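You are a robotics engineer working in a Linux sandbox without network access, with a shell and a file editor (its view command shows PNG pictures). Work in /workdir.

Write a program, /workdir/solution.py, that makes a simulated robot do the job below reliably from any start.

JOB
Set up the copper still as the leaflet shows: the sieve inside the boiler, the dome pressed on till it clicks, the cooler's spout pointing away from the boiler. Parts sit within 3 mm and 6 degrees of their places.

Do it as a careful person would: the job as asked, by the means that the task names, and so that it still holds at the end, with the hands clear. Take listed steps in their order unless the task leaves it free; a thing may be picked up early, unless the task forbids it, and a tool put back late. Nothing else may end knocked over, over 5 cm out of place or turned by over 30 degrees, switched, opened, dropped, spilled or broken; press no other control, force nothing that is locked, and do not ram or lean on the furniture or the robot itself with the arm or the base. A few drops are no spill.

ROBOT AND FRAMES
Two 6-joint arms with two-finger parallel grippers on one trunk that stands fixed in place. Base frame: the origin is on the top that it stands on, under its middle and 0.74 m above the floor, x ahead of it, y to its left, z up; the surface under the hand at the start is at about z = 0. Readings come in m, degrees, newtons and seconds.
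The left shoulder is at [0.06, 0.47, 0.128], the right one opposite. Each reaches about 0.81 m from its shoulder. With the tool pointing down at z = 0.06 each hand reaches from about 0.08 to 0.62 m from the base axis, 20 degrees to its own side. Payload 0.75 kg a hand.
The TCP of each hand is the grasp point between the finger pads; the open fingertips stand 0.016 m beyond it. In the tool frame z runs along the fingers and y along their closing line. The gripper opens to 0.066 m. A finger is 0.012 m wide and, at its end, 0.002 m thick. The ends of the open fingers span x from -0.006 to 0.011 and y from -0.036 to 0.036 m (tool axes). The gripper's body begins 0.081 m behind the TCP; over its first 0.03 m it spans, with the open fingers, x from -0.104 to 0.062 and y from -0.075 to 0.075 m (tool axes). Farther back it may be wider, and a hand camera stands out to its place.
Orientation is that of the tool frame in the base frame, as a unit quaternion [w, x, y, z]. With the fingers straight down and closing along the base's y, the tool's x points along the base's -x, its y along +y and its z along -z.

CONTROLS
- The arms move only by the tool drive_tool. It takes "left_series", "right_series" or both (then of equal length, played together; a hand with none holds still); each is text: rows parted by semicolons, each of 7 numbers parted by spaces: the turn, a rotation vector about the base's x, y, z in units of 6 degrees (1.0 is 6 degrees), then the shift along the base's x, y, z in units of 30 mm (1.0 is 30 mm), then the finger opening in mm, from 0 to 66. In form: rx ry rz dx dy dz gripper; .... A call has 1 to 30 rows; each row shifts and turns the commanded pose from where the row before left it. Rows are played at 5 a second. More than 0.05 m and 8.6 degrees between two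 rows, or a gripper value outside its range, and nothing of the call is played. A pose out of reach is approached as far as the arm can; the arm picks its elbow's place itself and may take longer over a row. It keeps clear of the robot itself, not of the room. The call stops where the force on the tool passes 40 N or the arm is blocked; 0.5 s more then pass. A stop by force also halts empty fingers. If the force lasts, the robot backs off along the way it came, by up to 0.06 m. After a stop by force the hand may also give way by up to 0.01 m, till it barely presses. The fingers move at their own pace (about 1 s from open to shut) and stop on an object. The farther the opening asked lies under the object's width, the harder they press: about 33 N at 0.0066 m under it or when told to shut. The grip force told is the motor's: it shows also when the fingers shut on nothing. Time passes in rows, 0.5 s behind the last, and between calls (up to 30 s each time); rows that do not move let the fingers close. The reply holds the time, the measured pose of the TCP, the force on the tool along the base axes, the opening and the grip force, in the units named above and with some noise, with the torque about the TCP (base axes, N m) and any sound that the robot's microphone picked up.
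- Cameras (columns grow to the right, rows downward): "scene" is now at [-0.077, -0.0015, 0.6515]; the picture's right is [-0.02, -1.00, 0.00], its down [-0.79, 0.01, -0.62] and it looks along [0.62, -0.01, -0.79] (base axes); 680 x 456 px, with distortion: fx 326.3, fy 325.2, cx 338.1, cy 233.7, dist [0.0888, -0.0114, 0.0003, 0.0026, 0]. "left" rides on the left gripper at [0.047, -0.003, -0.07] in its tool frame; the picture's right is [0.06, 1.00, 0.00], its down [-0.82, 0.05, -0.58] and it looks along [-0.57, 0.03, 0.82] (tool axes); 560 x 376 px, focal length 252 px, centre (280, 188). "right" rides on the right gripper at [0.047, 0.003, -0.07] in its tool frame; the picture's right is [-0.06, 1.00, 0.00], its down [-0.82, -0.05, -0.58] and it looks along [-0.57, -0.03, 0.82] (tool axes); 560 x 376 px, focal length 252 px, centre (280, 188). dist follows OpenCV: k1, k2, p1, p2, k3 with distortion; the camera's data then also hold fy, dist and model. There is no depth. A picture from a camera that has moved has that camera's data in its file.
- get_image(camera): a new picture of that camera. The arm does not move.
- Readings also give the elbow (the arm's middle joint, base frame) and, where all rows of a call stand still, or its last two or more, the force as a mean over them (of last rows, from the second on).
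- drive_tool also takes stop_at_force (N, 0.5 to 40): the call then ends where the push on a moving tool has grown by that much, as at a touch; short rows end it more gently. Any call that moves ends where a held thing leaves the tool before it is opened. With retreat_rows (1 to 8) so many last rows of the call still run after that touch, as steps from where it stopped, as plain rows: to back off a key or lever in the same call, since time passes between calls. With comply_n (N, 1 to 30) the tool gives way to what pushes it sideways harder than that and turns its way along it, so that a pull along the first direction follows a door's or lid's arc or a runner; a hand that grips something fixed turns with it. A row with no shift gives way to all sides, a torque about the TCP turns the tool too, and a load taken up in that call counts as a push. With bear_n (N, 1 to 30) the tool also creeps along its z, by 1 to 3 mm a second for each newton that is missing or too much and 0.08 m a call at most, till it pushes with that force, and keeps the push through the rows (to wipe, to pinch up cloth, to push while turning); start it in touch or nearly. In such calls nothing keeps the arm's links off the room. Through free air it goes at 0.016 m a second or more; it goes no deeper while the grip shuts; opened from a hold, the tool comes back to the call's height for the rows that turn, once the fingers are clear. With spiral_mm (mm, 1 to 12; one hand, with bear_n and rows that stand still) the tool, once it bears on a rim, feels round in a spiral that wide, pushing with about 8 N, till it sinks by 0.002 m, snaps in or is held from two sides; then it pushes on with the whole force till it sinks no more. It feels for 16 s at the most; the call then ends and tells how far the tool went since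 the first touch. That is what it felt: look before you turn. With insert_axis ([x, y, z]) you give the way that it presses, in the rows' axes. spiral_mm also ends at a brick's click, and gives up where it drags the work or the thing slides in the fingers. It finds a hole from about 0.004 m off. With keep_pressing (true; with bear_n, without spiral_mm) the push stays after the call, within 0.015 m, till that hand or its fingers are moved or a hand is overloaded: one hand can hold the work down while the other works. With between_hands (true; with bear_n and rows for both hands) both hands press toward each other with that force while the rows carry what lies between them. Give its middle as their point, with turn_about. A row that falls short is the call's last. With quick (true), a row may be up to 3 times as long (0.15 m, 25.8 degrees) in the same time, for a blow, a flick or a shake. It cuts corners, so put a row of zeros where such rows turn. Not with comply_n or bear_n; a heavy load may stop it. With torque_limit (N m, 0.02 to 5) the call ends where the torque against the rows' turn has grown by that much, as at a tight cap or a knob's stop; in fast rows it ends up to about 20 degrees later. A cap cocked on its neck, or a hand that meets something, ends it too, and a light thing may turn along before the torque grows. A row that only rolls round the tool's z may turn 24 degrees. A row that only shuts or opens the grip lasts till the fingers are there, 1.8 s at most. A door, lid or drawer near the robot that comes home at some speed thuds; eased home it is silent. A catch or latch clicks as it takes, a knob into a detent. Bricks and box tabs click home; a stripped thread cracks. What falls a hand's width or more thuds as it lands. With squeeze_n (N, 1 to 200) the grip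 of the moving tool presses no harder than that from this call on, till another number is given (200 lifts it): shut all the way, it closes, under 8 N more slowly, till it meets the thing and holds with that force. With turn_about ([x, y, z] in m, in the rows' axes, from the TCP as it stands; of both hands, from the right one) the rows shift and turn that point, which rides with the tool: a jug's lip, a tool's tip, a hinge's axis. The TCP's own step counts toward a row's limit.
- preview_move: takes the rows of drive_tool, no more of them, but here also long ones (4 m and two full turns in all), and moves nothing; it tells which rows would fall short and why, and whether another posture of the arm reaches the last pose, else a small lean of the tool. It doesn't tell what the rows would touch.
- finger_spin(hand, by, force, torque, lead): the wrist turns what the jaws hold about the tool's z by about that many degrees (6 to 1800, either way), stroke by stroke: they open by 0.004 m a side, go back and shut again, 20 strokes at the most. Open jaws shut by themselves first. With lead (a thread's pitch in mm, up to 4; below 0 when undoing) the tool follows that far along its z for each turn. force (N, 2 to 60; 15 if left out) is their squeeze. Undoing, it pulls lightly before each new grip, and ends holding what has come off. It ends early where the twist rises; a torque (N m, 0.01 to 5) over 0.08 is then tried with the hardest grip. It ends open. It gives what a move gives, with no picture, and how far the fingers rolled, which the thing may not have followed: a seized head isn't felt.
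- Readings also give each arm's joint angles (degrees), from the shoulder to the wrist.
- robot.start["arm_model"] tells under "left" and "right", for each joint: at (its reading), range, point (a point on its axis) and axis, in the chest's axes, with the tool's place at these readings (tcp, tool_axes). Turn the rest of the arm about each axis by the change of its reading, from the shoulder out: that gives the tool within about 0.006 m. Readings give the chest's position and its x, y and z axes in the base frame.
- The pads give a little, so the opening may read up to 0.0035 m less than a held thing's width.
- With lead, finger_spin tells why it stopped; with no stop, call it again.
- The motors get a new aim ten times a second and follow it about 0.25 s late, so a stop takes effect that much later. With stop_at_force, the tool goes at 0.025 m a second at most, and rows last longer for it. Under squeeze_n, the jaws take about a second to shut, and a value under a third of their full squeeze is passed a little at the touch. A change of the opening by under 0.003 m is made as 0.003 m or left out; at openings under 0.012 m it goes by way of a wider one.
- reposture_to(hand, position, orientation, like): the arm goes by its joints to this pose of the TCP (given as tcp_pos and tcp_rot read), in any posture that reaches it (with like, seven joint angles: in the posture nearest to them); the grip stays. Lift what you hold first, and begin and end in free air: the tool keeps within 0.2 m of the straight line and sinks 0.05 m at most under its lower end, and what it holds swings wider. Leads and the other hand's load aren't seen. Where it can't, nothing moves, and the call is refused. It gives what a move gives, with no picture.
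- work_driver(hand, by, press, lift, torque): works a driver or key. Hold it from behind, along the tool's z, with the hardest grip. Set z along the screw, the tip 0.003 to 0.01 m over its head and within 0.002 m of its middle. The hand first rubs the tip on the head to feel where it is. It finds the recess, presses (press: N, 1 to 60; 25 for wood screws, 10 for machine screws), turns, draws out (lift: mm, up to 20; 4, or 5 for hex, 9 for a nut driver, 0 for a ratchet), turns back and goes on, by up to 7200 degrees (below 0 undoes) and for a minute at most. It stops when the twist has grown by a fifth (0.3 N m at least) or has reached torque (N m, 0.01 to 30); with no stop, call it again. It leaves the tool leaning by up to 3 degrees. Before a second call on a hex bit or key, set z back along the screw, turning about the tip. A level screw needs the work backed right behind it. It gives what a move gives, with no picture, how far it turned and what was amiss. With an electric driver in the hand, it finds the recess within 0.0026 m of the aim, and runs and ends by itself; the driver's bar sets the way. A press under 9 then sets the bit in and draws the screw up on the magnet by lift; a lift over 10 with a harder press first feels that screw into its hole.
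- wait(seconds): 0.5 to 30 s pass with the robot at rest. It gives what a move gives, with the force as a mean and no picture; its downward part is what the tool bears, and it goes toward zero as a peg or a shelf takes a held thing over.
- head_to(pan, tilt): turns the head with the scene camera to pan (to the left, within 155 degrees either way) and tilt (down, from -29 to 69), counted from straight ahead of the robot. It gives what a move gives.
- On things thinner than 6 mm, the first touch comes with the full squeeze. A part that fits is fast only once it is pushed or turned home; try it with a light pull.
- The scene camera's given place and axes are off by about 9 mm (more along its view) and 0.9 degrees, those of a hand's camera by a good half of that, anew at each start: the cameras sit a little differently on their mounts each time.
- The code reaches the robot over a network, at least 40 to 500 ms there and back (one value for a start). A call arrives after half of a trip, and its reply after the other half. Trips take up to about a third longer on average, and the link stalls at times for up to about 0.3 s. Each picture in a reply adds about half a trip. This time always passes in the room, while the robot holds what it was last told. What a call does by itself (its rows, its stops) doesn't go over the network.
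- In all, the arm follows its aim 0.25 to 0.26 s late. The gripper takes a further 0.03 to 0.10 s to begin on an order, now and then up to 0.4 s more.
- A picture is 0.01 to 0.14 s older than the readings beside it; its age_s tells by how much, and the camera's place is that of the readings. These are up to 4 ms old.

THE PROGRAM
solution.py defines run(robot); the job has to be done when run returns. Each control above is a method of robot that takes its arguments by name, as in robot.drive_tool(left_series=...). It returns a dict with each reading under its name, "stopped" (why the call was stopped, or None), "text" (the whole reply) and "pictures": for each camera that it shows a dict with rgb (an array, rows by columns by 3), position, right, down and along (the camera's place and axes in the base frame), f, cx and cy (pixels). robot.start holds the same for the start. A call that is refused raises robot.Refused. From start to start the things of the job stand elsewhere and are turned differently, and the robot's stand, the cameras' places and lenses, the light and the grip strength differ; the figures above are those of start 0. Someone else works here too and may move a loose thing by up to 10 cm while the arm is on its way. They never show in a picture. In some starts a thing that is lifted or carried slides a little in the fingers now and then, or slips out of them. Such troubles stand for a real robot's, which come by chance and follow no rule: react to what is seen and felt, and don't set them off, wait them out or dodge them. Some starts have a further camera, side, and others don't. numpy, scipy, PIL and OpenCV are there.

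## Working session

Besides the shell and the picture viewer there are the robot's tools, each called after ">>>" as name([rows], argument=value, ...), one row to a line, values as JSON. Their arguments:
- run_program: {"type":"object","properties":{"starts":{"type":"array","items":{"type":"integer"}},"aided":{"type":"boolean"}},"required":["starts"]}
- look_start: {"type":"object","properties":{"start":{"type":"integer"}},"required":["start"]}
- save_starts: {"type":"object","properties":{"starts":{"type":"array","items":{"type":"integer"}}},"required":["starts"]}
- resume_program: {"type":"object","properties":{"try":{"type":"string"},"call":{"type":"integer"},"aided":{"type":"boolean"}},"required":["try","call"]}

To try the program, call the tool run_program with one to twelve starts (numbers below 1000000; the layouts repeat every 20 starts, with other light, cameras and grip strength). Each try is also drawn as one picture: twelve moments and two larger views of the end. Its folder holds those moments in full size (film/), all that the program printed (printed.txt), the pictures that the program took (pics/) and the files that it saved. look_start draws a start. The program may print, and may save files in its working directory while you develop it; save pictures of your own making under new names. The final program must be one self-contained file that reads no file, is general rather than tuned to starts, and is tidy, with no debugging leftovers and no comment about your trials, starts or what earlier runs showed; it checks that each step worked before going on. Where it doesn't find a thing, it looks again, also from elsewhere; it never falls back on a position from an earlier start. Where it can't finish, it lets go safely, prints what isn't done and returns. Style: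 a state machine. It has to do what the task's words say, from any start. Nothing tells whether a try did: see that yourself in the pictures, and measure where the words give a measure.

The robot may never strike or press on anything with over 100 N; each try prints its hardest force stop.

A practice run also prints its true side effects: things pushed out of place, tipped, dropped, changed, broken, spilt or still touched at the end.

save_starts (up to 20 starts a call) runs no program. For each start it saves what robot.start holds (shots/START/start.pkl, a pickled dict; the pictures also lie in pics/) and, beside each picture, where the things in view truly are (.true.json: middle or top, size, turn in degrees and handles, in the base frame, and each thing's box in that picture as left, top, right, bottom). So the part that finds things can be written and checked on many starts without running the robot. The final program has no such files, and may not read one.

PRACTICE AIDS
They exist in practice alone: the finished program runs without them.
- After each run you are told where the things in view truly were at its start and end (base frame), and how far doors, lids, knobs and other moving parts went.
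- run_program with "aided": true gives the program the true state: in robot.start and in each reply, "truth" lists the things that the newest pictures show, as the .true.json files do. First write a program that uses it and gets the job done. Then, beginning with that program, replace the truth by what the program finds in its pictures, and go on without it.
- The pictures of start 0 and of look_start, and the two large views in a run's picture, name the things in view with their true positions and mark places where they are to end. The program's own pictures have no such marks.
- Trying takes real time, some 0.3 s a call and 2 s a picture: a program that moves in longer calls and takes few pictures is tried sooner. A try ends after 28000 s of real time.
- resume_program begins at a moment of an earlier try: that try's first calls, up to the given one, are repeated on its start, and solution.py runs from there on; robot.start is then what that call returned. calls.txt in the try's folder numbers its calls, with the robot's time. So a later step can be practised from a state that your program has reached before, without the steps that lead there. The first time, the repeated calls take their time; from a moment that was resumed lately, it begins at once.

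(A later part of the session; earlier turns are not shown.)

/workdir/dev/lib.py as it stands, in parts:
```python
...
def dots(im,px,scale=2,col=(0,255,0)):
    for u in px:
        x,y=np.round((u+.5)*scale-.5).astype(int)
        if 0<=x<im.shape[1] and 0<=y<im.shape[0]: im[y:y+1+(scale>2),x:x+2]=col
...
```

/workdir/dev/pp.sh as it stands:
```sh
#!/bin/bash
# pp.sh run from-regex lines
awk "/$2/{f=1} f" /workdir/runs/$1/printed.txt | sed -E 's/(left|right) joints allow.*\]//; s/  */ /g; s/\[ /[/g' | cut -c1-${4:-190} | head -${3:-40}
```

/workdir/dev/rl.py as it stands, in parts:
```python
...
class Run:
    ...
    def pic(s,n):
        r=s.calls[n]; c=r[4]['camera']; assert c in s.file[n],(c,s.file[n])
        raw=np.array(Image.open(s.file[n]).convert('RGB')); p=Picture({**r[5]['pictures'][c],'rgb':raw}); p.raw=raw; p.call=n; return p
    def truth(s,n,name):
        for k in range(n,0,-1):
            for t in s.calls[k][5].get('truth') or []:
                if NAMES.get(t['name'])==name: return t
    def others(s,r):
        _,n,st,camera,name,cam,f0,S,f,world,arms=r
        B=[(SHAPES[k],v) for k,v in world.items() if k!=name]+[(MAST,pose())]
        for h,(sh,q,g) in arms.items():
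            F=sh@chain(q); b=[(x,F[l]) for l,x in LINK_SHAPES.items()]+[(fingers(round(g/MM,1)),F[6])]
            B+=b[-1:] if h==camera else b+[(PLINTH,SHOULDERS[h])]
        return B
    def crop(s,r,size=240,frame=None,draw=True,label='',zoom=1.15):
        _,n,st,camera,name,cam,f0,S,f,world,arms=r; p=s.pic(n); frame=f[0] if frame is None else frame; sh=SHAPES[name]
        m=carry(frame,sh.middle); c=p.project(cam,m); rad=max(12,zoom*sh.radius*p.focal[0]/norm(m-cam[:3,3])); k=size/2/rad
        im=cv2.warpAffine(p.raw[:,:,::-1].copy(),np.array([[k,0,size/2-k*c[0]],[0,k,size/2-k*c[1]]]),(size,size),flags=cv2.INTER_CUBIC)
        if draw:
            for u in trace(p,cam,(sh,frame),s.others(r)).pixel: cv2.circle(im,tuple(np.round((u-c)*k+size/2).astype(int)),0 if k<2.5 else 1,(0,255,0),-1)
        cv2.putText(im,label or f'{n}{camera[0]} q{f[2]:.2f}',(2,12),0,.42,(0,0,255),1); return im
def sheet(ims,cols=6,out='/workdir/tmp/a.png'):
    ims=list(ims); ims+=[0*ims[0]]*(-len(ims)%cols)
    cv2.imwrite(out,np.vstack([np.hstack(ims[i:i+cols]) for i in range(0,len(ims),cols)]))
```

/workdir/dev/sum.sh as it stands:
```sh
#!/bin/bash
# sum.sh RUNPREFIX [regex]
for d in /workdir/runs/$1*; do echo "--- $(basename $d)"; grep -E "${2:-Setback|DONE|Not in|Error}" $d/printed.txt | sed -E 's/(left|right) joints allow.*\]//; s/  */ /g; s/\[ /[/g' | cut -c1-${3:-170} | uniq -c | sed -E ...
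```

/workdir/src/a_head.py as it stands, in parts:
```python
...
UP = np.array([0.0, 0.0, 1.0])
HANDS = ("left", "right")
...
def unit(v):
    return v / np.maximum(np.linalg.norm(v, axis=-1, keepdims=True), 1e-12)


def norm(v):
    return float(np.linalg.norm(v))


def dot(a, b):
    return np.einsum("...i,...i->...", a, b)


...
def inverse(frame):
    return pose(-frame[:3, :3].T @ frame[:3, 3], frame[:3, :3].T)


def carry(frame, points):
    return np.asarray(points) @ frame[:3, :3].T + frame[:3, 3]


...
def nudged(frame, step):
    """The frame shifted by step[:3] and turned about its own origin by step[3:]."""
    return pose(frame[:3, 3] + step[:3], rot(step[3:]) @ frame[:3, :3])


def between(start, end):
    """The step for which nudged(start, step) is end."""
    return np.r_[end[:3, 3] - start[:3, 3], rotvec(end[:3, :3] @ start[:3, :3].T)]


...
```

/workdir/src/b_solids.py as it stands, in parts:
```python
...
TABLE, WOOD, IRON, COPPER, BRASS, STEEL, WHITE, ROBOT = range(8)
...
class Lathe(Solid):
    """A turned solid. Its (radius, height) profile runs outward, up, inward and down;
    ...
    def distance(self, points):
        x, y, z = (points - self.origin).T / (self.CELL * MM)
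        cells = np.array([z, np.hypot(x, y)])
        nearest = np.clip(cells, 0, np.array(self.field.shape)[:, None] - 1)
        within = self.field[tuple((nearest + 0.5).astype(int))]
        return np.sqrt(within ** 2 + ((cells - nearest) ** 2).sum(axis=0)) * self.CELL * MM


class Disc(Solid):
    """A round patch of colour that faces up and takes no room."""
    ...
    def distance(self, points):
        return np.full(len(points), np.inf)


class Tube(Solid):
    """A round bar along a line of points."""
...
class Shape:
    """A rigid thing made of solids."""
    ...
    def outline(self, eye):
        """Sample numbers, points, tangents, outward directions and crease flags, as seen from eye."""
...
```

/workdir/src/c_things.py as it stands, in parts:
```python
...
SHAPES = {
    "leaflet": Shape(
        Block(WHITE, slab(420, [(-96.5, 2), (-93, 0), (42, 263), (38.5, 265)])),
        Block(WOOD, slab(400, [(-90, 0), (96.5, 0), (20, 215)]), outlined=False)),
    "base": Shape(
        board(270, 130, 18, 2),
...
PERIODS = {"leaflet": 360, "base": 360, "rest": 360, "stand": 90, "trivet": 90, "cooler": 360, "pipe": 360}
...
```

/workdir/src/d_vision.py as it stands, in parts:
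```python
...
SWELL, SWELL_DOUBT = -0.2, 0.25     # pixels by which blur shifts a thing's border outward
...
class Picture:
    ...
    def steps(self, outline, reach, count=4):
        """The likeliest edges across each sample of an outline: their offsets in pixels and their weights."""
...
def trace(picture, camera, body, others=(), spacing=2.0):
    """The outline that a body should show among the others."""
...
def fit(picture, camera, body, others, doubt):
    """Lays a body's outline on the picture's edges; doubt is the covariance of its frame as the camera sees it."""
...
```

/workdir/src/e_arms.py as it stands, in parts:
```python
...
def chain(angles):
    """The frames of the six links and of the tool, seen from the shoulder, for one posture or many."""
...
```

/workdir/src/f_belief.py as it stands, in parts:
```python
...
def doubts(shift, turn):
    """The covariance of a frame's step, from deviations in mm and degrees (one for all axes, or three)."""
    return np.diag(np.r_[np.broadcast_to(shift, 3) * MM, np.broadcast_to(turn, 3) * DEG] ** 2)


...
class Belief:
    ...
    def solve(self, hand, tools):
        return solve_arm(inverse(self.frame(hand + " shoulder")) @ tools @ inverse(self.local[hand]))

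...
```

>>> run_program(starts=[3,2,4], aided=true)

```text
start 3: the program ran to its end; ended at 296 s after 113 calls; force stops 0; side effects: none; picture: runs/013_start3/film.png
truly, at the start (base frame, m): still base middle [0.367, 0.075, 0.035], turned -90.0 degrees; spirit burner middle [0.216, 0.09, 0.018], turned -14.0 degrees; iron trivet middle [0.174, 0.29, 0.025], turned -81.0 degrees; copper boiler middle [0.502, 0.105, 0.038], turned 7.0 degrees; herb sieve middle [0.376, 0.444, 0.024], turned -74.0 degrees; copper cooler middle [0.227, -0.362, 0.042], turned -59.0 degrees; swan neck pipe middle [0.41, -0.205, 0.065], turned -100.0 degrees; still thermometer middle [0.24, -0.009, 0.014], turned 73.0 degrees; copper dome middle [0.246, -0.117, 0.03], turned -14.0 degrees; pipe rest middle [0.41, -0.205, 0.037], turned -100.0 degrees; small wooden stand middle [0.319, -0.211, 0.014], turned -90.0 degrees; leaflet middle [0.615, -0.184, 0.133], turned -87.0 degrees
truly, at the end (base frame, m): still base middle [0.367, 0.075, 0.035], turned -90.0 degrees; spirit burner middle [0.259, 0.097, 0.018], turned 8.0 degrees; iron trivet middle [0.174, 0.29, 0.025], turned -81.0 degrees; copper boiler middle [0.502, 0.105, 0.038], turned 7.0 degrees; herb sieve middle [0.376, 0.444, 0.024], turned -74.0 degrees; copper cooler middle [0.227, -0.362, 0.042], turned -59.0 degrees; swan neck pipe middle [0.41, -0.205, 0.065], turned -100.0 degrees; still thermometer middle [0.24, -0.009, 0.014], turned 73.0 degrees; copper dome middle [0.246, -0.117, 0.03], turned -14.0 degrees; small wooden stand middle [0.319, -0.211, 0.014], turned -90.0 degrees; pipe rest middle [0.41, -0.205, 0.037], turned -100.0 degrees

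start 2: the program ran to its end; ended at 1838 s after 761 calls; force stops 1, the hardest at 42 N; side effects: none; picture: runs/013_start2/film.png
truly, at the start (base frame, m): still base middle [0.367, 0.025, 0.035], turned -90.0 degrees; spirit burner middle [0.377, 0.217, 0.018], turned -39.0 degrees; iron trivet middle [0.447, 0.379, 0.025], turned -143.0 degrees; copper boiler middle [0.564, 0.128, 0.038], turned -78.0 degrees; herb sieve middle [0.325, 0.326, 0.024], turned -50.0 degrees; copper cooler middle [0.261, -0.392, 0.042], turned -105.0 degrees; swan neck pipe middle [0.475, -0.267, 0.065], turned -83.0 degrees; still thermometer middle [0.468, 0.025, 0.014], turned 160.0 degrees; copper dome middle [0.202, 0.024, 0.03], turned -104.0 degrees; small wooden stand middle [0.319, -0.261, 0.014], turned -90.0 degrees
truly, at the end (base frame, m): still base middle [0.367, 0.025, 0.035], turned -90.0 degrees; spirit burner middle [0.367, 0.095, 0.036], turned -33.0 degrees; iron trivet middle [0.368, 0.095, 0.043], turned 180.0 degrees; copper boiler middle [0.369, 0.095, 0.101], turned -89.0 degrees; copper cooler middle [0.367, -0.075, 0.104], turned -88.0 degrees; swan neck pipe middle [0.367, 0.018, 0.183], turned -91.0 degrees; still thermometer middle [0.465, 0.023, 0.014], turned 155.0 degrees; copper dome middle [0.369, 0.095, 0.161], turned -72.0 degrees; small wooden stand middle [0.319, -0.261, 0.014], turned -90.0 degrees; pipe rest middle [0.475, -0.268, 0.037], turned -84.0 degrees

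start 4: the program ran to its end; ended at 1163 s after 668 calls; force stops 0; side effects: none; picture: runs/013_start4/film.png
truly, at the start (base frame, m): still base middle [0.382, 0.104, 0.035], turned -13.0 degrees; spirit burner middle [0.124, 0.051, 0.018], turned -3.0 degrees; iron trivet middle [0.34, 0.28, 0.025], turned -58.0 degrees; copper boiler middle [0.52, 0.268, 0.038], turned -85.0 degrees; herb sieve middle [0.154, 0.311, 0.024], turned 10.0 degrees; copper cooler middle [0.282, -0.43, 0.042], turned -105.0 degrees; swan neck pipe middle [0.36, -0.149, 0.065], turned -94.0 degrees; still thermometer middle [0.203, -0.399, 0.014], turned -165.0 degrees; copper dome middle [0.18, -0.069, 0.03], turned -55.0 degrees; pipe rest middle [0.36, -0.149, 0.037], turned -94.0 degrees; small wooden stand middle [0.269, -0.261, 0.014], turned -90.0 degrees; leaflet middle [0.559, -0.336, 0.133], turned -94.0 degrees
truly, at the end (base frame, m): still base middle [0.382, 0.104, 0.035], turned -13.0 degrees; iron trivet middle [0.315, 0.119, 0.043], turned -103.0 degrees; copper boiler middle [0.314, 0.119, 0.101], turned -114.0 degrees; copper cooler middle [0.479, 0.084, 0.104], turned -11.0 degrees; swan neck pipe middle [0.389, 0.103, 0.183], turned -12.0 degrees; still thermometer middle [0.203, -0.398, 0.014], turned -164.0 degrees; copper dome middle [0.314, 0.119, 0.161], turned -42.0 degrees; leaflet middle [0.559, -0.336, 0.133], turned -94.0 degrees; small wooden stand middle [0.269, -0.261, 0.014], turned -90.0 degrees
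```

```bash
cd /workdir; dev/sum.sh 013
```

```text
--- 013_start2
Setback: the left arm was stopped: stopped in row 12 (left hand): the held thing left the tool; the commanded pose is now the measured one
Setback: the left arm was stopped: stopped in row 8 (left hand): the held thing left the tool; the commanded pose is now the measured one
Setback: the cooler is not where it was
7 Setback: the base is not where it was
2 Setback: the base is not to be seen
Setback: the right arm was stopped: stopped in row 19 (right hand): the force on the tool passed its limit at 42 N (the readings are from after the stop); the commanded p
Not in place: thermometer.
DONE ['burner', 'trivet', 'boiler', 'sieve', 'dome', 'cooler', 'pipe'] {'sieve': 1, 'dome': 1, 'cooler': 1, 'thermometer': 10} cpu500
--- 013_start3
Setback: the left arm was stopped: stopped in row 12 (left hand): the held thing left the tool; the commanded pose is now the measured one
8 Setback: neither hand can bring the burner to its place
Not in place: burner, trivet, boiler, sieve, dome, cooler, pipe, thermometer.
DONE [] {'burner': 9} cpu67
--- 013_start4
6 Setback: the pipe is not where it was
2 Setback: the pipe did not sink into its place
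9 Setback: the right arm can't reach that far
Not in place: thermometer.
DONE ['burner', 'trivet', 'boiler', 'sieve', 'dome', 'cooler', 'pipe'] {'pipe': 8, 'thermometer': 9} cpu104
```

```bash
cd /workdir; grep -n "left the tool" -B3 runs/013_start*/printed.txt | grep -E "#[0-9]+ t|==" | sed -E 's/  */ /g; s/\[ /[/g; s/runs.013_//; s/.printed.txt//' | cut -c1-150; grep -h "find#" runs/013_start3/printed.txt | tail -n +13 | head -3; dev/pp.sh 013_start2 '== recover sieve' 1000 170 | grep -E "find#" | head -12; ls -l --time-style=+%T runs/013_*/printed.txt runs/013_*/solution.py| awk '{print $6,$7}'
```

```text
start2-315-== bring sieve #219 cpu59 
start2:316: #220 t450 l n16 go[56.6 -164.77 134.13] miss[-0.19 29.58 -26.23] F[0.4, -1.1, 0.7] gap0.0/25.6 left joints allow a turn about the tool's z
start2-450-== grasp dome #311 cpu73 
start2-451- #312 t621 l n2 go[0. 0. 0.] miss[0.41 0.11 -0.1 ] F[0.6, 1.5, 2.8] gap16.2/33.2 left joints allow a turn about the tool's z of: [170.0, -1
start2:453: #314 t624 l n13 go[0.04 0.08 35.03] miss[-0.74 -1.46 -6.03] F[1.7, 0.6, -3.3] gap0.0/22.8 left joints allow a turn about the tool's z of: 
start3-90-== bring burner #67 cpu37 
start3:91: #68 t180 l n26 go[153.95 57.35 24.57] miss[-88.66 -41.74 -15.97] F[-0.7, -0.4, 0.1] gap0.0/20.5 left joints allow a turn about the tool's z
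    find#73 s burner [255.  91.  29.] yaw96 lean139 ([0.259, 0.097, 0.018], 8.0, 0) 1.3s
 find#225 s sieve [459. 287. -4.] yaw-0 lean1 ([0.454, 0.29, 0.024], -63.0, 0) 7.5s
 find#319 s dome [203. 19. -1.] yaw0 lean0 ([0.202, 0.022, 0.03], -96.0, 0) 4.4s
 find#395 s cooler [334. -418. 0.] yaw-104 lean0 ([0.334, -0.429, 0.042], -100.0, 0) 0.8s
 find#519 s base NONE ([0.367, 0.025, 0.035], -90.0, 0) 5.7s
 find#521 s base NONE ([0.367, 0.025, 0.035], -90.0, 0) 7.1s
 find#523 s base NONE ([0.367, 0.025, 0.035], -90.0, 0) 6.8s
 find#525 s base NONE ([0.367, 0.025, 0.035], -90.0, 0) 6.2s
 find#527 l base NONE ([0.367, 0.025, 0.035], -90.0, 0) 5.7s
 find#529 l base NONE ([0.367, 0.025, 0.035], -90.0, 0) 2.7s
 find#529 l rest NONE ([0.475, -0.268, 0.037], -84.0, 0) 1.8s
 find#531 l base [371. 19. -3.] yaw-91 lean1 ([0.367, 0.025, 0.035], -90.0, 0) 5.2s
 find#531 l rest [332. 55. 2.] yaw-91 lean0 ([0.475, -0.268, 0.037], -84.0, 0) 3.4s
13:30:36 runs/013_start2/printed.txt
12:52:42 runs/013_start2/solution.py
12:57:25 runs/013_start3/printed.txt
12:52:44 runs/013_start3/solution.py
13:13:10 runs/013_start4/printed.txt
12:52:43 runs/013_start4/solution.py
```

```bash
cd /workdir; dev/pp.sh 013_start2 '== grasp thermometer' 26 130; dev/pp.sh 013_start4 '== approach pipe' 14 130
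```

```text
== grasp thermometer #506 cpu97 
 #507 t976 r n2 go[0. 0. 0.] miss[0.21 0.3 0.19] F[-4.5, -2.9, 3.0] gap28.1/33.0 
 fit#508 r thermometer q0.80x165 d[0.43 0.94 0.01 0.44 0.19 0.11] m1.1
 #509 t980 r n13 go[-0.6 -0.09 35.22] miss[-0.19 -0.7 -6.82] F[0.8, 1.2, -2.7] gap28.1/32.8 
 fit#510 r thermometer q0.73x168 d[0.16 0.04 -0.11 -0.04 -0.56 -1.05] m1.0
 est thermometer [468.69 19.51 27.38] lean0.3 in base [0.62 101.13 28.33 0.15 -0.13 94.8 ] truth ([0.468, 0.025, 0.042], [0.028, 0
 in hand [-0.31 0.42 1.46 -2.97 -0.38 -1.18]
== bring thermometer #510 cpu97 
 #511 t984 r n11 go[-2.74 -0.73 120.47] miss[-0.47 -0.99 -7.57] F[-0.8, -0.5, -2.8] gap28.1/32.9 
 #512 t988 r n20 go[-108.17 74.9 148.15] miss[-0.52 1.2 -6.66] F[4.5, 7.5, 3.4] gap27.7/33.6 
 #513 t990 r n5 go[1.25 -1.7 -23.38] miss[-1.35 1.21 -6.51] F[3.7, 5.7, 1.0] gap27.7/33.2 
 #514 t994 l n16 go[21.1 -279.73 -47.11] miss[1.91 -2.68 10.02] F[0.2, 0.4, 1.7] gap65.9/0.0 
 fit#515 l dome q0.84x80 d[0.48 0.36 -0.12 -0.03 0.04 0.16] m1.6
 fit#515 l pipe q0.93x207 d[-0.55 -0.02 -0.04 0.04 0.37 -0.01] m1.5
 fit#515 l thermometer q0.72x95 d[0.58 0.49 -3.38 -2.54 0.16 6.55] m5.9
 fit#516 r pipe q0.98x61 d[-0.12 -0.45 -0.47 -0.04 -0.01 0.02] m2.0
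 fit#516 r thermometer q0.81x164 d[0.35 -0.21 -1.07 1.47 -0.67 -9.7 ] m4.8
Setback: the base is not where it was
== recover thermometer #516 cpu98 
 #517 t996 r n3 go[0. 0. 0.] miss[0.98 -0.02 -2.81] F[-0.1, 0.1, 0.4] gap27.7/32.9 
== survey thermometer #517 cpu98 
 #518 t1000 l n16 go[-22.24 284.11 23.95] miss[-0.28 -3.1 11.14] F[-0.8, 0.6, -2.9] gap65.9/0.0 
 find#519 s base NONE ([0.367, 0.025, 0.035], -90.0, 0) 5.7s
 find#521 s base NONE ([0.367, 0.025, 0.035], -90.0, 0) 7.1s
 find#523 s base NONE ([0.367, 0.025, 0.035], -90.0, 0) 6.8s
 find#525 s base NONE ([0.367, 0.025, 0.035], -90.0, 0) 6.2s
== approach pipe #380 cpu64 left tilt42 cost2.6
 #381 t684 l n25 go[37.24 -579.09 -157.55] miss[-1.25 -0.99 2.65] F[-3.1, 6.8, -2.8] gap34.0/0.0 
 fit#382 l pipe q0.90x136 d[0.21 -0.77 0.11 -0.04 0.03 -0.3 ] m1.0
 #383 t687 l n11 go[5.96 -12.24 -57.42] miss[-0.05 -0.96 2.63] F[0.1, -1.7, 1.7] gap34.0/0.0 
 fit#384 l pipe q0.72x220 d[0. -0.28 -0.24 -0.17 -0.07 -0.01] m1.6
 #385 t689 l n5 go[3.77 -8.52 -14. ] miss[-0.26 0.3 1.5 ] F[-4.0, 6.7, -0.2] gap34.0/0.1 
 fit#386 l pipe q0.58x214 d[-0.27 -0.26 -0.13 -0.08 0.09 -0.04] m1.1
 #387 t690 l n5 go[0.05 -0.46 -1.21] miss[0.25 -0.04 -0.18] F[-4.0, 7.3, -1.1] gap34.0/0.1 
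 #388 t692 l n5 go[1.05 -3.14 -3.76] miss[1.03 0.04 1.16] F[-4.2, 7.3, 0.0] gap34.0/0.1 
 #389 t694 l n5 go[0.36 -2.84 -4.27] miss[-0.36 -0.47 -0.54] F[-2.6, 6.2, 0.2] gap34.0/0.0 
 #390 t695 l n5 go[1.24 -2.35 -3.06] miss[0.36 -0.14 0.67] F[-3.0, 5.8, -0.2] gap34.0/0.1 
 #391 t697 l n5 go[-0.03 -0.34 -1.15] miss[0.24 0.33 0.45] F[-4.0, 8.2, -0.4] gap34.0/0.0 
 fit#392 l pipe q0.46x162 d[0.3 0.15 0.01 -0. -0.05 0.04] m0.5
Setback: the pipe is not where it was
```

```bash
cd /workdir/dev; export OMP_NUM_THREADS=1 OPENBLAS_NUM_THREADS=1; cat > t5.py <<'E'
from rl import *
ims=[]; size=int(sys.argv[1]); cols=int(sys.argv[2])
for spec in sys.argv[3:]:
    run,name,calls=spec.split(':'); R=Run(run)
    for n in calls.split(','):
        r=[r for r in R.fits if r[4]==name and r[1]==int(n)][-1]; ims.append(R.crop(r,size,zoom=1.0))
sheet(ims,cols)
E
grep -hE "fit#[0-9]+ . pipe" ../runs/013_start4/printed.txt | awk '{printf "%s%s %s; ",substr($1,5),$2,$4}' | tail -c 900; python - <<'E'
from rl import *
R=Run('013_start4'); ims=[]
F=[r for r in R.fits if r[4]=='pipe']
for r in [[r for r in F if r[1]==392][0],[r for r in F if r[2]=='bring' and r[3]=='right'][0]]:
    p=R.pic(r[1]); im=cv2.resize(p.raw[:,:,::-1],None,fx=2.4,fy=2.4,interpolation=cv2.INTER_CUBIC)
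    dots(im,trace(p,r[5],(SHAPES['pipe'],r[8][0]),R.others(r),3).pixel,2.4); ims.append(im[:620])
sheet(ims,1)
E
```

```text
382l q0.90x136; 384l q0.72x220; 386l q0.58x214; 392l q0.46x162; 399l q0.92x137; 401l q0.74x217; 403l q0.57x215; 412l q0.45x154; 419l q0.93x136; 421l q0.72x224; 423l q0.62x212; 430l q0.49x165; 437l q0.94x140; 439l q0.74x225; 441l q0.60x211; 447l q0.46x168; 454l q0.92x142; 456l q0.73x231; 458l q0.57x218; 465l q0.48x153; 472l q0.94x138; 474l q0.75x235; 476l q0.59x218; 482l q0.49x150; 489l q0.91x144; 491l q0.73x222; 493l q0.55x218; 507l q0.50x168; 512l q0.37x138; 514l q0.43x148; 518r q0.93x247; 519l q0.14x135; 521r q0.94x234; 522l q0.19x128; 524r q0.97x220; 525l q0.19x136; 538r q0.95x208; 539l q0.20x126; 546r q0.93x245; 547l q0.30x145; 549r q0.96x222; 550l q0.31x157; 552r q0.97x217; 553l q0.31x158; 562r q0.94x208; 563l q0.27x149; 570r q0.93x246; 571l q0.28x152; 573r q0.96x229; 574l q0.29x155; 576r q0.96x228; 577l q0.27x163; 594r q0.94x186; 595l q0.26x137; 600r q0.99x255; 601l q0.62x161; 
```

View /workdir/tmp/a.png

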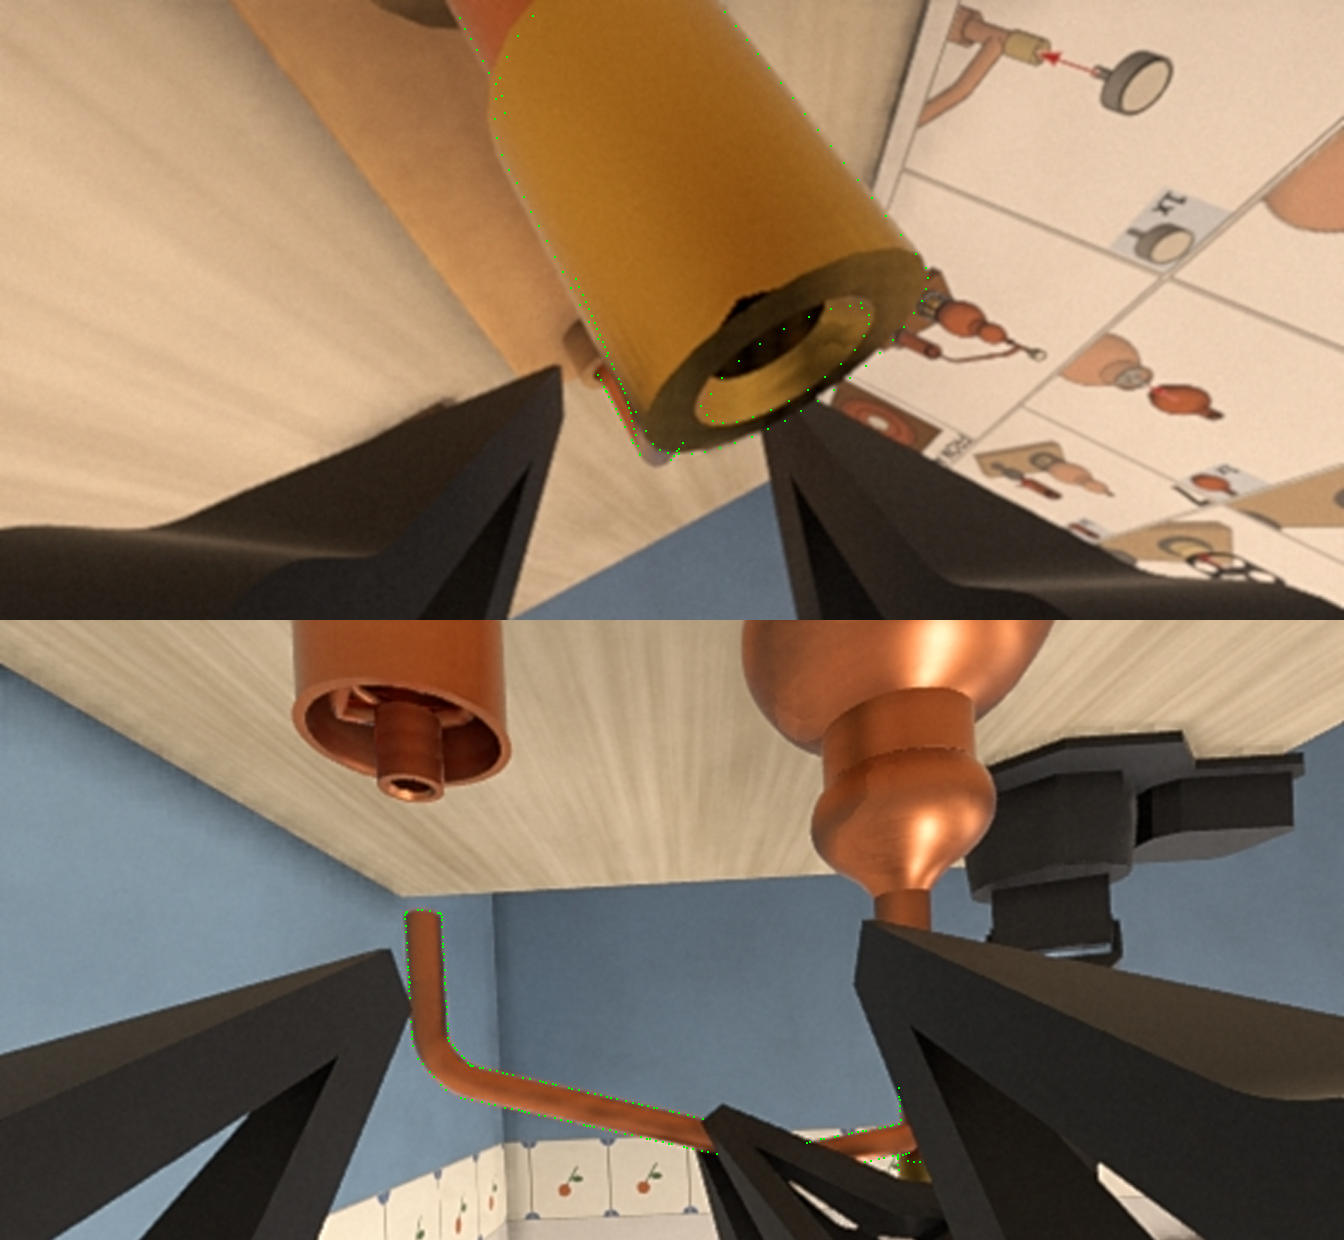

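```bash
cd /workdir/dev; export OMP_NUM_THREADS=1 OPENBLAS_NUM_THREADS=1; cat > refine.py <<'E'
from rl import *
from scipy.spatial import cKDTree
from types import SimpleNamespace as NS
M={
'thermometer':(dict(d=14.2,r=15,z=18,s=2.5,b=0.),lambda p:Shape(Disc(WHITE,p.d,28),Lathe(STEEL,[(0,p.b),(p.s,p.b),(p.s,p.z),(p.r,p.z),(p.r,28,0),(0,28)]))),
'sieve':(dict(d=14.6,r=17,f=19.7,z0=19.5,z1=22,s=2.5,k=6,kz=33.4,t=47),lambda p:Shape(Disc(IRON,p.d,p.z1),Lathe(STEEL,[(0,0),(p.r,0),(p.r,p.z0),(p.f,p.z0),(p.f,p.z1),(p.d,p.z1,0),(p.d,2),(p.s,2),(p.s,p.kz),(p.k,p.kz),(p.k,p.t-1),(p.k-1,p.t),(0,p.t)]))),
'burner':(dict(b=21.5,bz=1.,r=22.5,z=18.3,r2=20,z2=20.5,n=7,nz=24.6,t=30,w=3,wt=35),lambda p:Shape(Lathe(BRASS,[(0,0),(p.b,0),(p.r,p.bz),(p.r,p.z),(p.r2,p.z2),(p.n,p.nz),(p.n,p.t),(0,p.t)]),Lathe(WHITE,[(0,29),(p.w,29),(p.w,p.wt),(0,p.wt)]))),
'dome':(dict(s=19,z=8.3,a=25.1,b=28,c=28.8,d=25.8,e=19.6,f=11.1,n=9,t=60,h=6.5),lambda p:Shape(Lathe(COPPER,[(0,0),(p.s,0),(p.s,p.z),(p.a,p.z),(p.b,14),(p.c,21),(p.d,28),(p.e,34),(p.f,40),(p.n,46),(p.n,p.t,1),(p.h,p.t,1),(p.h-.8,p.t-1),(p.h-.8,48),(0,48)]))),
'cooler':(dict(r=28,z=69.7,i=25.5,n=9,t=84,h=6.5,sz=18,sx=47.4,ex=53.5,ez=11.7,sr=3),lambda p:Shape(Lathe(COPPER,[(0,0),(p.r,0),(p.r,p.z),(p.i,p.z,1),(p.i,62),(p.n,62),(p.n,p.t,1),(p.h,p.t,1),(p.h-.8,p.t-1),(p.h-.8,72),(0,72)]),Tube(COPPER,[(28,0,p.sz),(p.sx,0,p.sz),(p.ex,0,p.ez)],p.sr))),
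'boiler':(dict(a=34.3,b=41.8,c=46.5,d=49.4,e=49.1,f=45.6,g=39,h=29.5,z=57.3,n=24,t=76,i=21.4),lambda p:Shape(Lathe(COPPER,[(0,0),(p.a,0),(p.b,5),(p.c,12),(p.d,21),(p.e,30),(p.f,38),(p.g,47),(p.h,54),(p.n,p.z),(p.n,p.t,1),(p.i,p.t,1),(p.i-1,p.t-1),(p.i-1,60),(0,60)]))),
'pipe':(dict(z0=77.3,x1=-37.3,z1=81.3,x2=69.7,z2=49.6,z3=39.2,r=5,hb=47,lb=0.,b0=84.2,b1=101.4,br=6.5,bi=3.9,L=77.5),lambda p:Shape(Tube(COPPER,[(3-p.L,0,p.z0),(p.x1,0,p.z1),(p.x2,0,p.z2),(p.L,0,p.z3),(p.L,0,20)],p.r),Lathe(COPPER,[(0,p.hb),(p.r,p.hb),(p.r,85),(0,85)],-p.L),Lathe(COPPER,[(0,p.lb),(p.r,p.lb),(p.r,20),(0,21)],p.L),Lathe(BRASS,[(0,p.b0),(p.br,p.b0),(p.br,p.b1),(p.bi,p.b1,1),(p.bi,86),(0,86)],-p.L))),
}
def cams(R):
    rd={};at={}
    for r in R.L:
        if r[0]=='drive': rd[r[3]]=r[8]
        if r[0]=='fit': at.setdefault(r[1],dict(rd))
    out={}
    for h in HANDS:
        F=list({r[1]:r for r in R.fits if r[3]==h and r[2]!='calibrate' and r[1]<505}.values())[-25:]; sh,q,_=F[-1][10][h]; off=q-at[F[-1][1]][h]
        ms=[inverse(r[10][h][0]@chain(r[10][h][1])[6])@r[5] for r in F]; m=nudged(ms[-1],np.mean([between(ms[-1],x) for x in ms],0))
        for n in at:
            if R.calls[n][4]['camera']==h: out[n]=sh@chain(at[n][h]+off)[6]@m
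    return out
runs=[Run(x) for x in sys.argv[1].split(',')]
for name in sys.argv[2:]:
    P0,mk=M[name]; K=list(P0); x=np.array([P0[k] for k in K],float); x0=x.copy(); G={}
    for R in runs:
        C=cams(R)
        for r in {r[1]:r for r in R.fits if r[4]==name and r[3]!='scene' and r[8][2]>.62 and r[8][3]>60}.values():
            t=R.truth(r[1],name); d=norm(carry(r[8][0],SHAPES[name].middle)-r[5][:3,3])
            if d>.36 or SHAPES[name].distance(carry(inverse(r[8][0]),r[5][None,:3,3]))[0]<.045: continue
            T=C[r[1]]@inverse(r[5]); key=(R.name,tuple(t['centre']),t['yaw']) if r[2] not in('grasp','bring','insert') else (R.name,max(k for k in range(r[1]) if k and R.calls[k][3]!='get_image'))
            g=G.setdefault(key,dict(F=T@r[8][0],V=[],t=t))
            if len(g['V'])<12 and norm(g['F'][:3,3]-(T@r[8][0])[:3,3])<.004 and all(norm(v[1][:3,3]-C[r[1]][:3,3])>.01 for v in g['V']): g['V'].append([R.pic(r[1]),C[r[1]],[(s,T@f) for s,f in R.others(r)],T@r[8][0]])
    G=[g for g in G.values() if len(g['V'])>1]
    for it in range(4):
        sh=mk(NS(**dict(zip(K,x)))); alt=[mk(NS(**dict(zip(K,x+.3*e)))) for e in np.eye(len(x))]; n=len(x)
        H=np.eye(n+1)/np.r_[np.full(n,2.),.03]**2; b=-H@np.r_[x-x0,-SWELL]; qs=[]
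        for g in G:
            m=n+7; Hg=np.zeros((m,m)); bg=np.zeros(m)
            for v in g['V']:
                pic,cam,O,F=v; f=fit(pic,cam,(sh,F),O,doubts(.5,.5)); F=v[3]=f.frame; qs.append(f.quality)
                L=trace(pic,cam,(sh,F),O); pl,w=pic.steps(L,4); s=w/(1+(pl/1.5)**2)**2; pl=np.take_along_axis(pl,s.argmax(1)[:,None],1)[:,0]; w=s.max(1)/.5**2
                eye=carry(inverse(F),cam[:3,3]); J=[]; lp=carry(inverse(F),L.point); key=np.c_[lp,unit(L.outward@F[:3,:3])*.002]
                for a in alt:
                    _,p,tg,o,_=a.outline(eye); dd,k=cKDTree(np.c_[p,unit(o)*.002]).query(key); d=p[k]-lp; tg=unit(tg[k]); d-=tg*dot(d,tg)[:,None]
                    J.append(dot(d@F[:3,:3].T,L.pull)/.3*(dd<.0011))
                A=np.c_[np.array(J).T,L.border,np.zeros((len(L),6)),L.pull,np.cross(L.point-F[:3,3],L.pull)]
                Hv=(A.T*w)@A; bv=(A.T*w)@pl
                e=between(g['F'],F)
                if name not in PERIODS: e[3:]=np.cross(g['F'][:3,2],F[:3,2])
                Bm=np.c_[np.zeros((6,n+1)),-np.eye(6),np.eye(6)]; W=np.linalg.inv(doubts(.35,.15)); Hv+=Bm.T@W@Bm; bv-=Bm.T@W@e
                S=np.linalg.solve(Hv[m:,m:],np.c_[Hv[m:,:m],bv[m:]]); Hg+=Hv[:m,:m]-Hv[:m,m:]@S[:,:-1]; bg+=bv[:m]-Hv[:m,m:]@S[:,-1]; v[4:]=[S]
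            W=np.linalg.inv(doubts(5,(.4 if g['t']['tilt']==0 else 5,)*2+(5,))); Hg[n+1:,n+1:]+=W; bg[n+1:]+=W@np.r_[0,0,0,np.cross(g['F'][:3,2],UP)]
            k=n+1; S=g['S']=np.linalg.solve(Hg[k:,k:],np.c_[Hg[k:,:k],bg[k:]]); H+=Hg[:k,:k]-Hg[:k,k:]@S[:,:-1]; b+=bg[:k]-Hg[:k,k:]@S[:,-1]
        d=np.linalg.solve(H,b); x+=np.clip(d[:-1],-1.5,1.5)
        for g in G:
            dg=g['S'][:,-1]-g['S'][:,:-1]@d; g['F']=nudged(g['F'],dg)
            for v in g['V']: v[3]=nudged(v[3],v[4][:,-1]-v[4][:,:-1]@np.r_[d,dg])
        if it==0: q0=np.mean(qs)
    print(name,len(G),len(qs),f'q {q0:.2f}->{np.mean(qs):.2f}',' '.join(f'{k}={v:.2f}({s:.2f})' for k,v,s in zip(K,x,np.sqrt(np.diag(np.linalg.inv(H))))),f'swell {d[-1]:.2f}',flush=True)
E
(timeout 560 python refine.py 013_start2,013_start4,012_start4 thermometer sieve burner dome > ../tmp/r1.txt 2>&1 &  timeout 560 python refine.py 013_start2,013_start4,012_start4 pipe cooler boiler > ../tmp/r2.txt 2>&1; wait); tail -n 5 ../tmp/r1.txt ../tmp/r2.txt
```

```text
==> ../tmp/r1.txt <==
Traceback (most recent call last):
  File "/workdir/dev/refine.py", line 43, in <module>
    pic,cam,O,F=v; f=fit(pic,cam,(sh,F),O,doubts(.5,.5)); F=v[3]=f.frame; qs.append(f.quality)
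    ^^^^^^^^^^^
ValueError: too many values to unpack (expected 4)

==> ../tmp/r2.txt <==
Traceback (most recent call last):
  File "/workdir/dev/refine.py", line 43, in <module>
    pic,cam,O,F=v; f=fit(pic,cam,(sh,F),O,doubts(.5,.5)); F=v[3]=f.frame; qs.append(f.quality)
    ^^^^^^^^^^^
ValueError: too many values to unpack (expected 4)
```

```bash
cd /workdir/dev; export OMP_NUM_THREADS=1 OPENBLAS_NUM_THREADS=1; sed -i 's/pic,cam,O,F=v;/pic,cam,O,F=v[:4];/' refine.py; (timeout 560 python refine.py 013_start2,013_start4,012_start4 thermometer sieve burner dome > ../tmp/r1.txt 2>&1 &  timeout 560 python refine.py 013_start2,013_start4,012_start4 pipe cooler boiler > ../tmp/r2.txt 2>&1; wait); tail -n 5 ../tmp/r1.txt ../tmp/r2.txt; python - <<'E'
from rl import *
R=Run('013_start4'); n=max(R.calls)
for k in SHAPES: 
    t=R.truth(n,k); t0=R.truth(60,k); print(k,t0['size'],t0['foot_top_z'],t['foot_top_z'],end=' | ')
E
```

```text
==> ../tmp/r1.txt <==
thermometer 4 12 q 0.83->0.86 d=14.95(0.04) r=15.01(0.05) z=17.84(0.17) s=2.53(0.12) b=0.63(0.32) swell -0.23
sieve 7 24 q 0.80->0.82 d=14.59(0.03) r=16.83(0.04) f=19.75(0.03) z0=19.67(0.08) z1=21.04(0.07) s=2.44(0.03) k=5.93(0.02) kz=33.07(0.10) t=46.21(0.11) swell -0.12
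burner 6 20 q 0.77->0.77 b=21.78(0.17) bz=1.57(0.18) r=22.74(0.04) z=18.78(0.16) r2=20.16(1.46) z2=20.09(0.65) n=7.01(0.04) nz=24.94(0.50) t=28.95(0.16) w=3.06(0.03) wt=35.02(0.16) swell -0.21
dome 15 48 q 0.90->0.90 s=19.30(0.06) z=7.70(0.07) a=24.77(0.08) b=27.94(0.02) c=28.42(0.02) d=25.00(0.03) e=17.86(0.09) f=10.76(0.06) n=8.83(0.01) t=59.18(0.05) h=6.53(0.01) swell -0.07

==> ../tmp/r2.txt <==
pipe 6 21 q 0.92->0.92 z0=77.02(0.35) x1=-37.29(0.17) z1=80.91(0.32) x2=69.89(0.18) z2=48.97(0.29) z3=38.78(0.33) r=4.92(0.01) hb=45.88(0.38) lb=0.13(0.40) b0=83.85(0.35) b1=100.94(0.35) br=6.37(0.02) bi=4.03(0.04) L=77.59(0.09) swell -0.19
cooler 17 46 q 0.80->0.79 r=28.65(0.02) z=68.35(0.08) i=25.47(0.02) n=8.94(0.01) t=82.38(0.08) h=6.53(0.02) sz=16.16(0.10) sx=48.78(0.18) ex=52.95(1.34) ez=11.20(1.49) sr=3.16(0.03) swell -0.32
boiler 24 60 q 0.83->0.85 a=35.03(0.10) b=41.94(0.06) c=46.43(0.05) d=49.22(0.02) e=48.78(0.02) f=45.04(0.03) g=38.44(0.05) h=28.55(0.13) z=56.62(0.16) n=24.25(0.01) t=75.70(0.04) i=21.32(0.01) swell -0.24
leaflet [0.42, 0.193, 0.265] [0.0, 0.265] [0.0, 0.265] | base [0.27, 0.13, 0.07] [0.0, 0.07] [0.0, 0.07] | rest [0.205, 0.06, 0.073] [0.0, 0.073] [0.0, 0.073] | stand [0.05, 0.05, 0.028] [0.0, 0.028] [0.0, 0.028] | burner [0.046, 0.046, 0.035] [0.058, 0.094] [0.018, 0.053] | trivet [0.082, 0.082, 0.05] [0.0, 0.05] [0.018, 0.068] | boiler [0.1, 0.1, 0.076] [0.0, 0.076] [0.063, 0.139] | sieve [0.04, 0.04, 0.047] [0.0, 0.047] [0.107, 0.154] | dome [0.058, 0.058, 0.06] [0.0, 0.06] [0.131, 0.191] | cooler [0.087, 0.058, 0.084] [0.0, 0.084] [0.062, 0.146] | pipe [0.168, 0.013, 0.101] [0.014, 0.115] [0.132, 0.233] | thermometer [0.03, 0.03, 0.028] [0.0, 0.028] [0.0, 0.028] | 
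```

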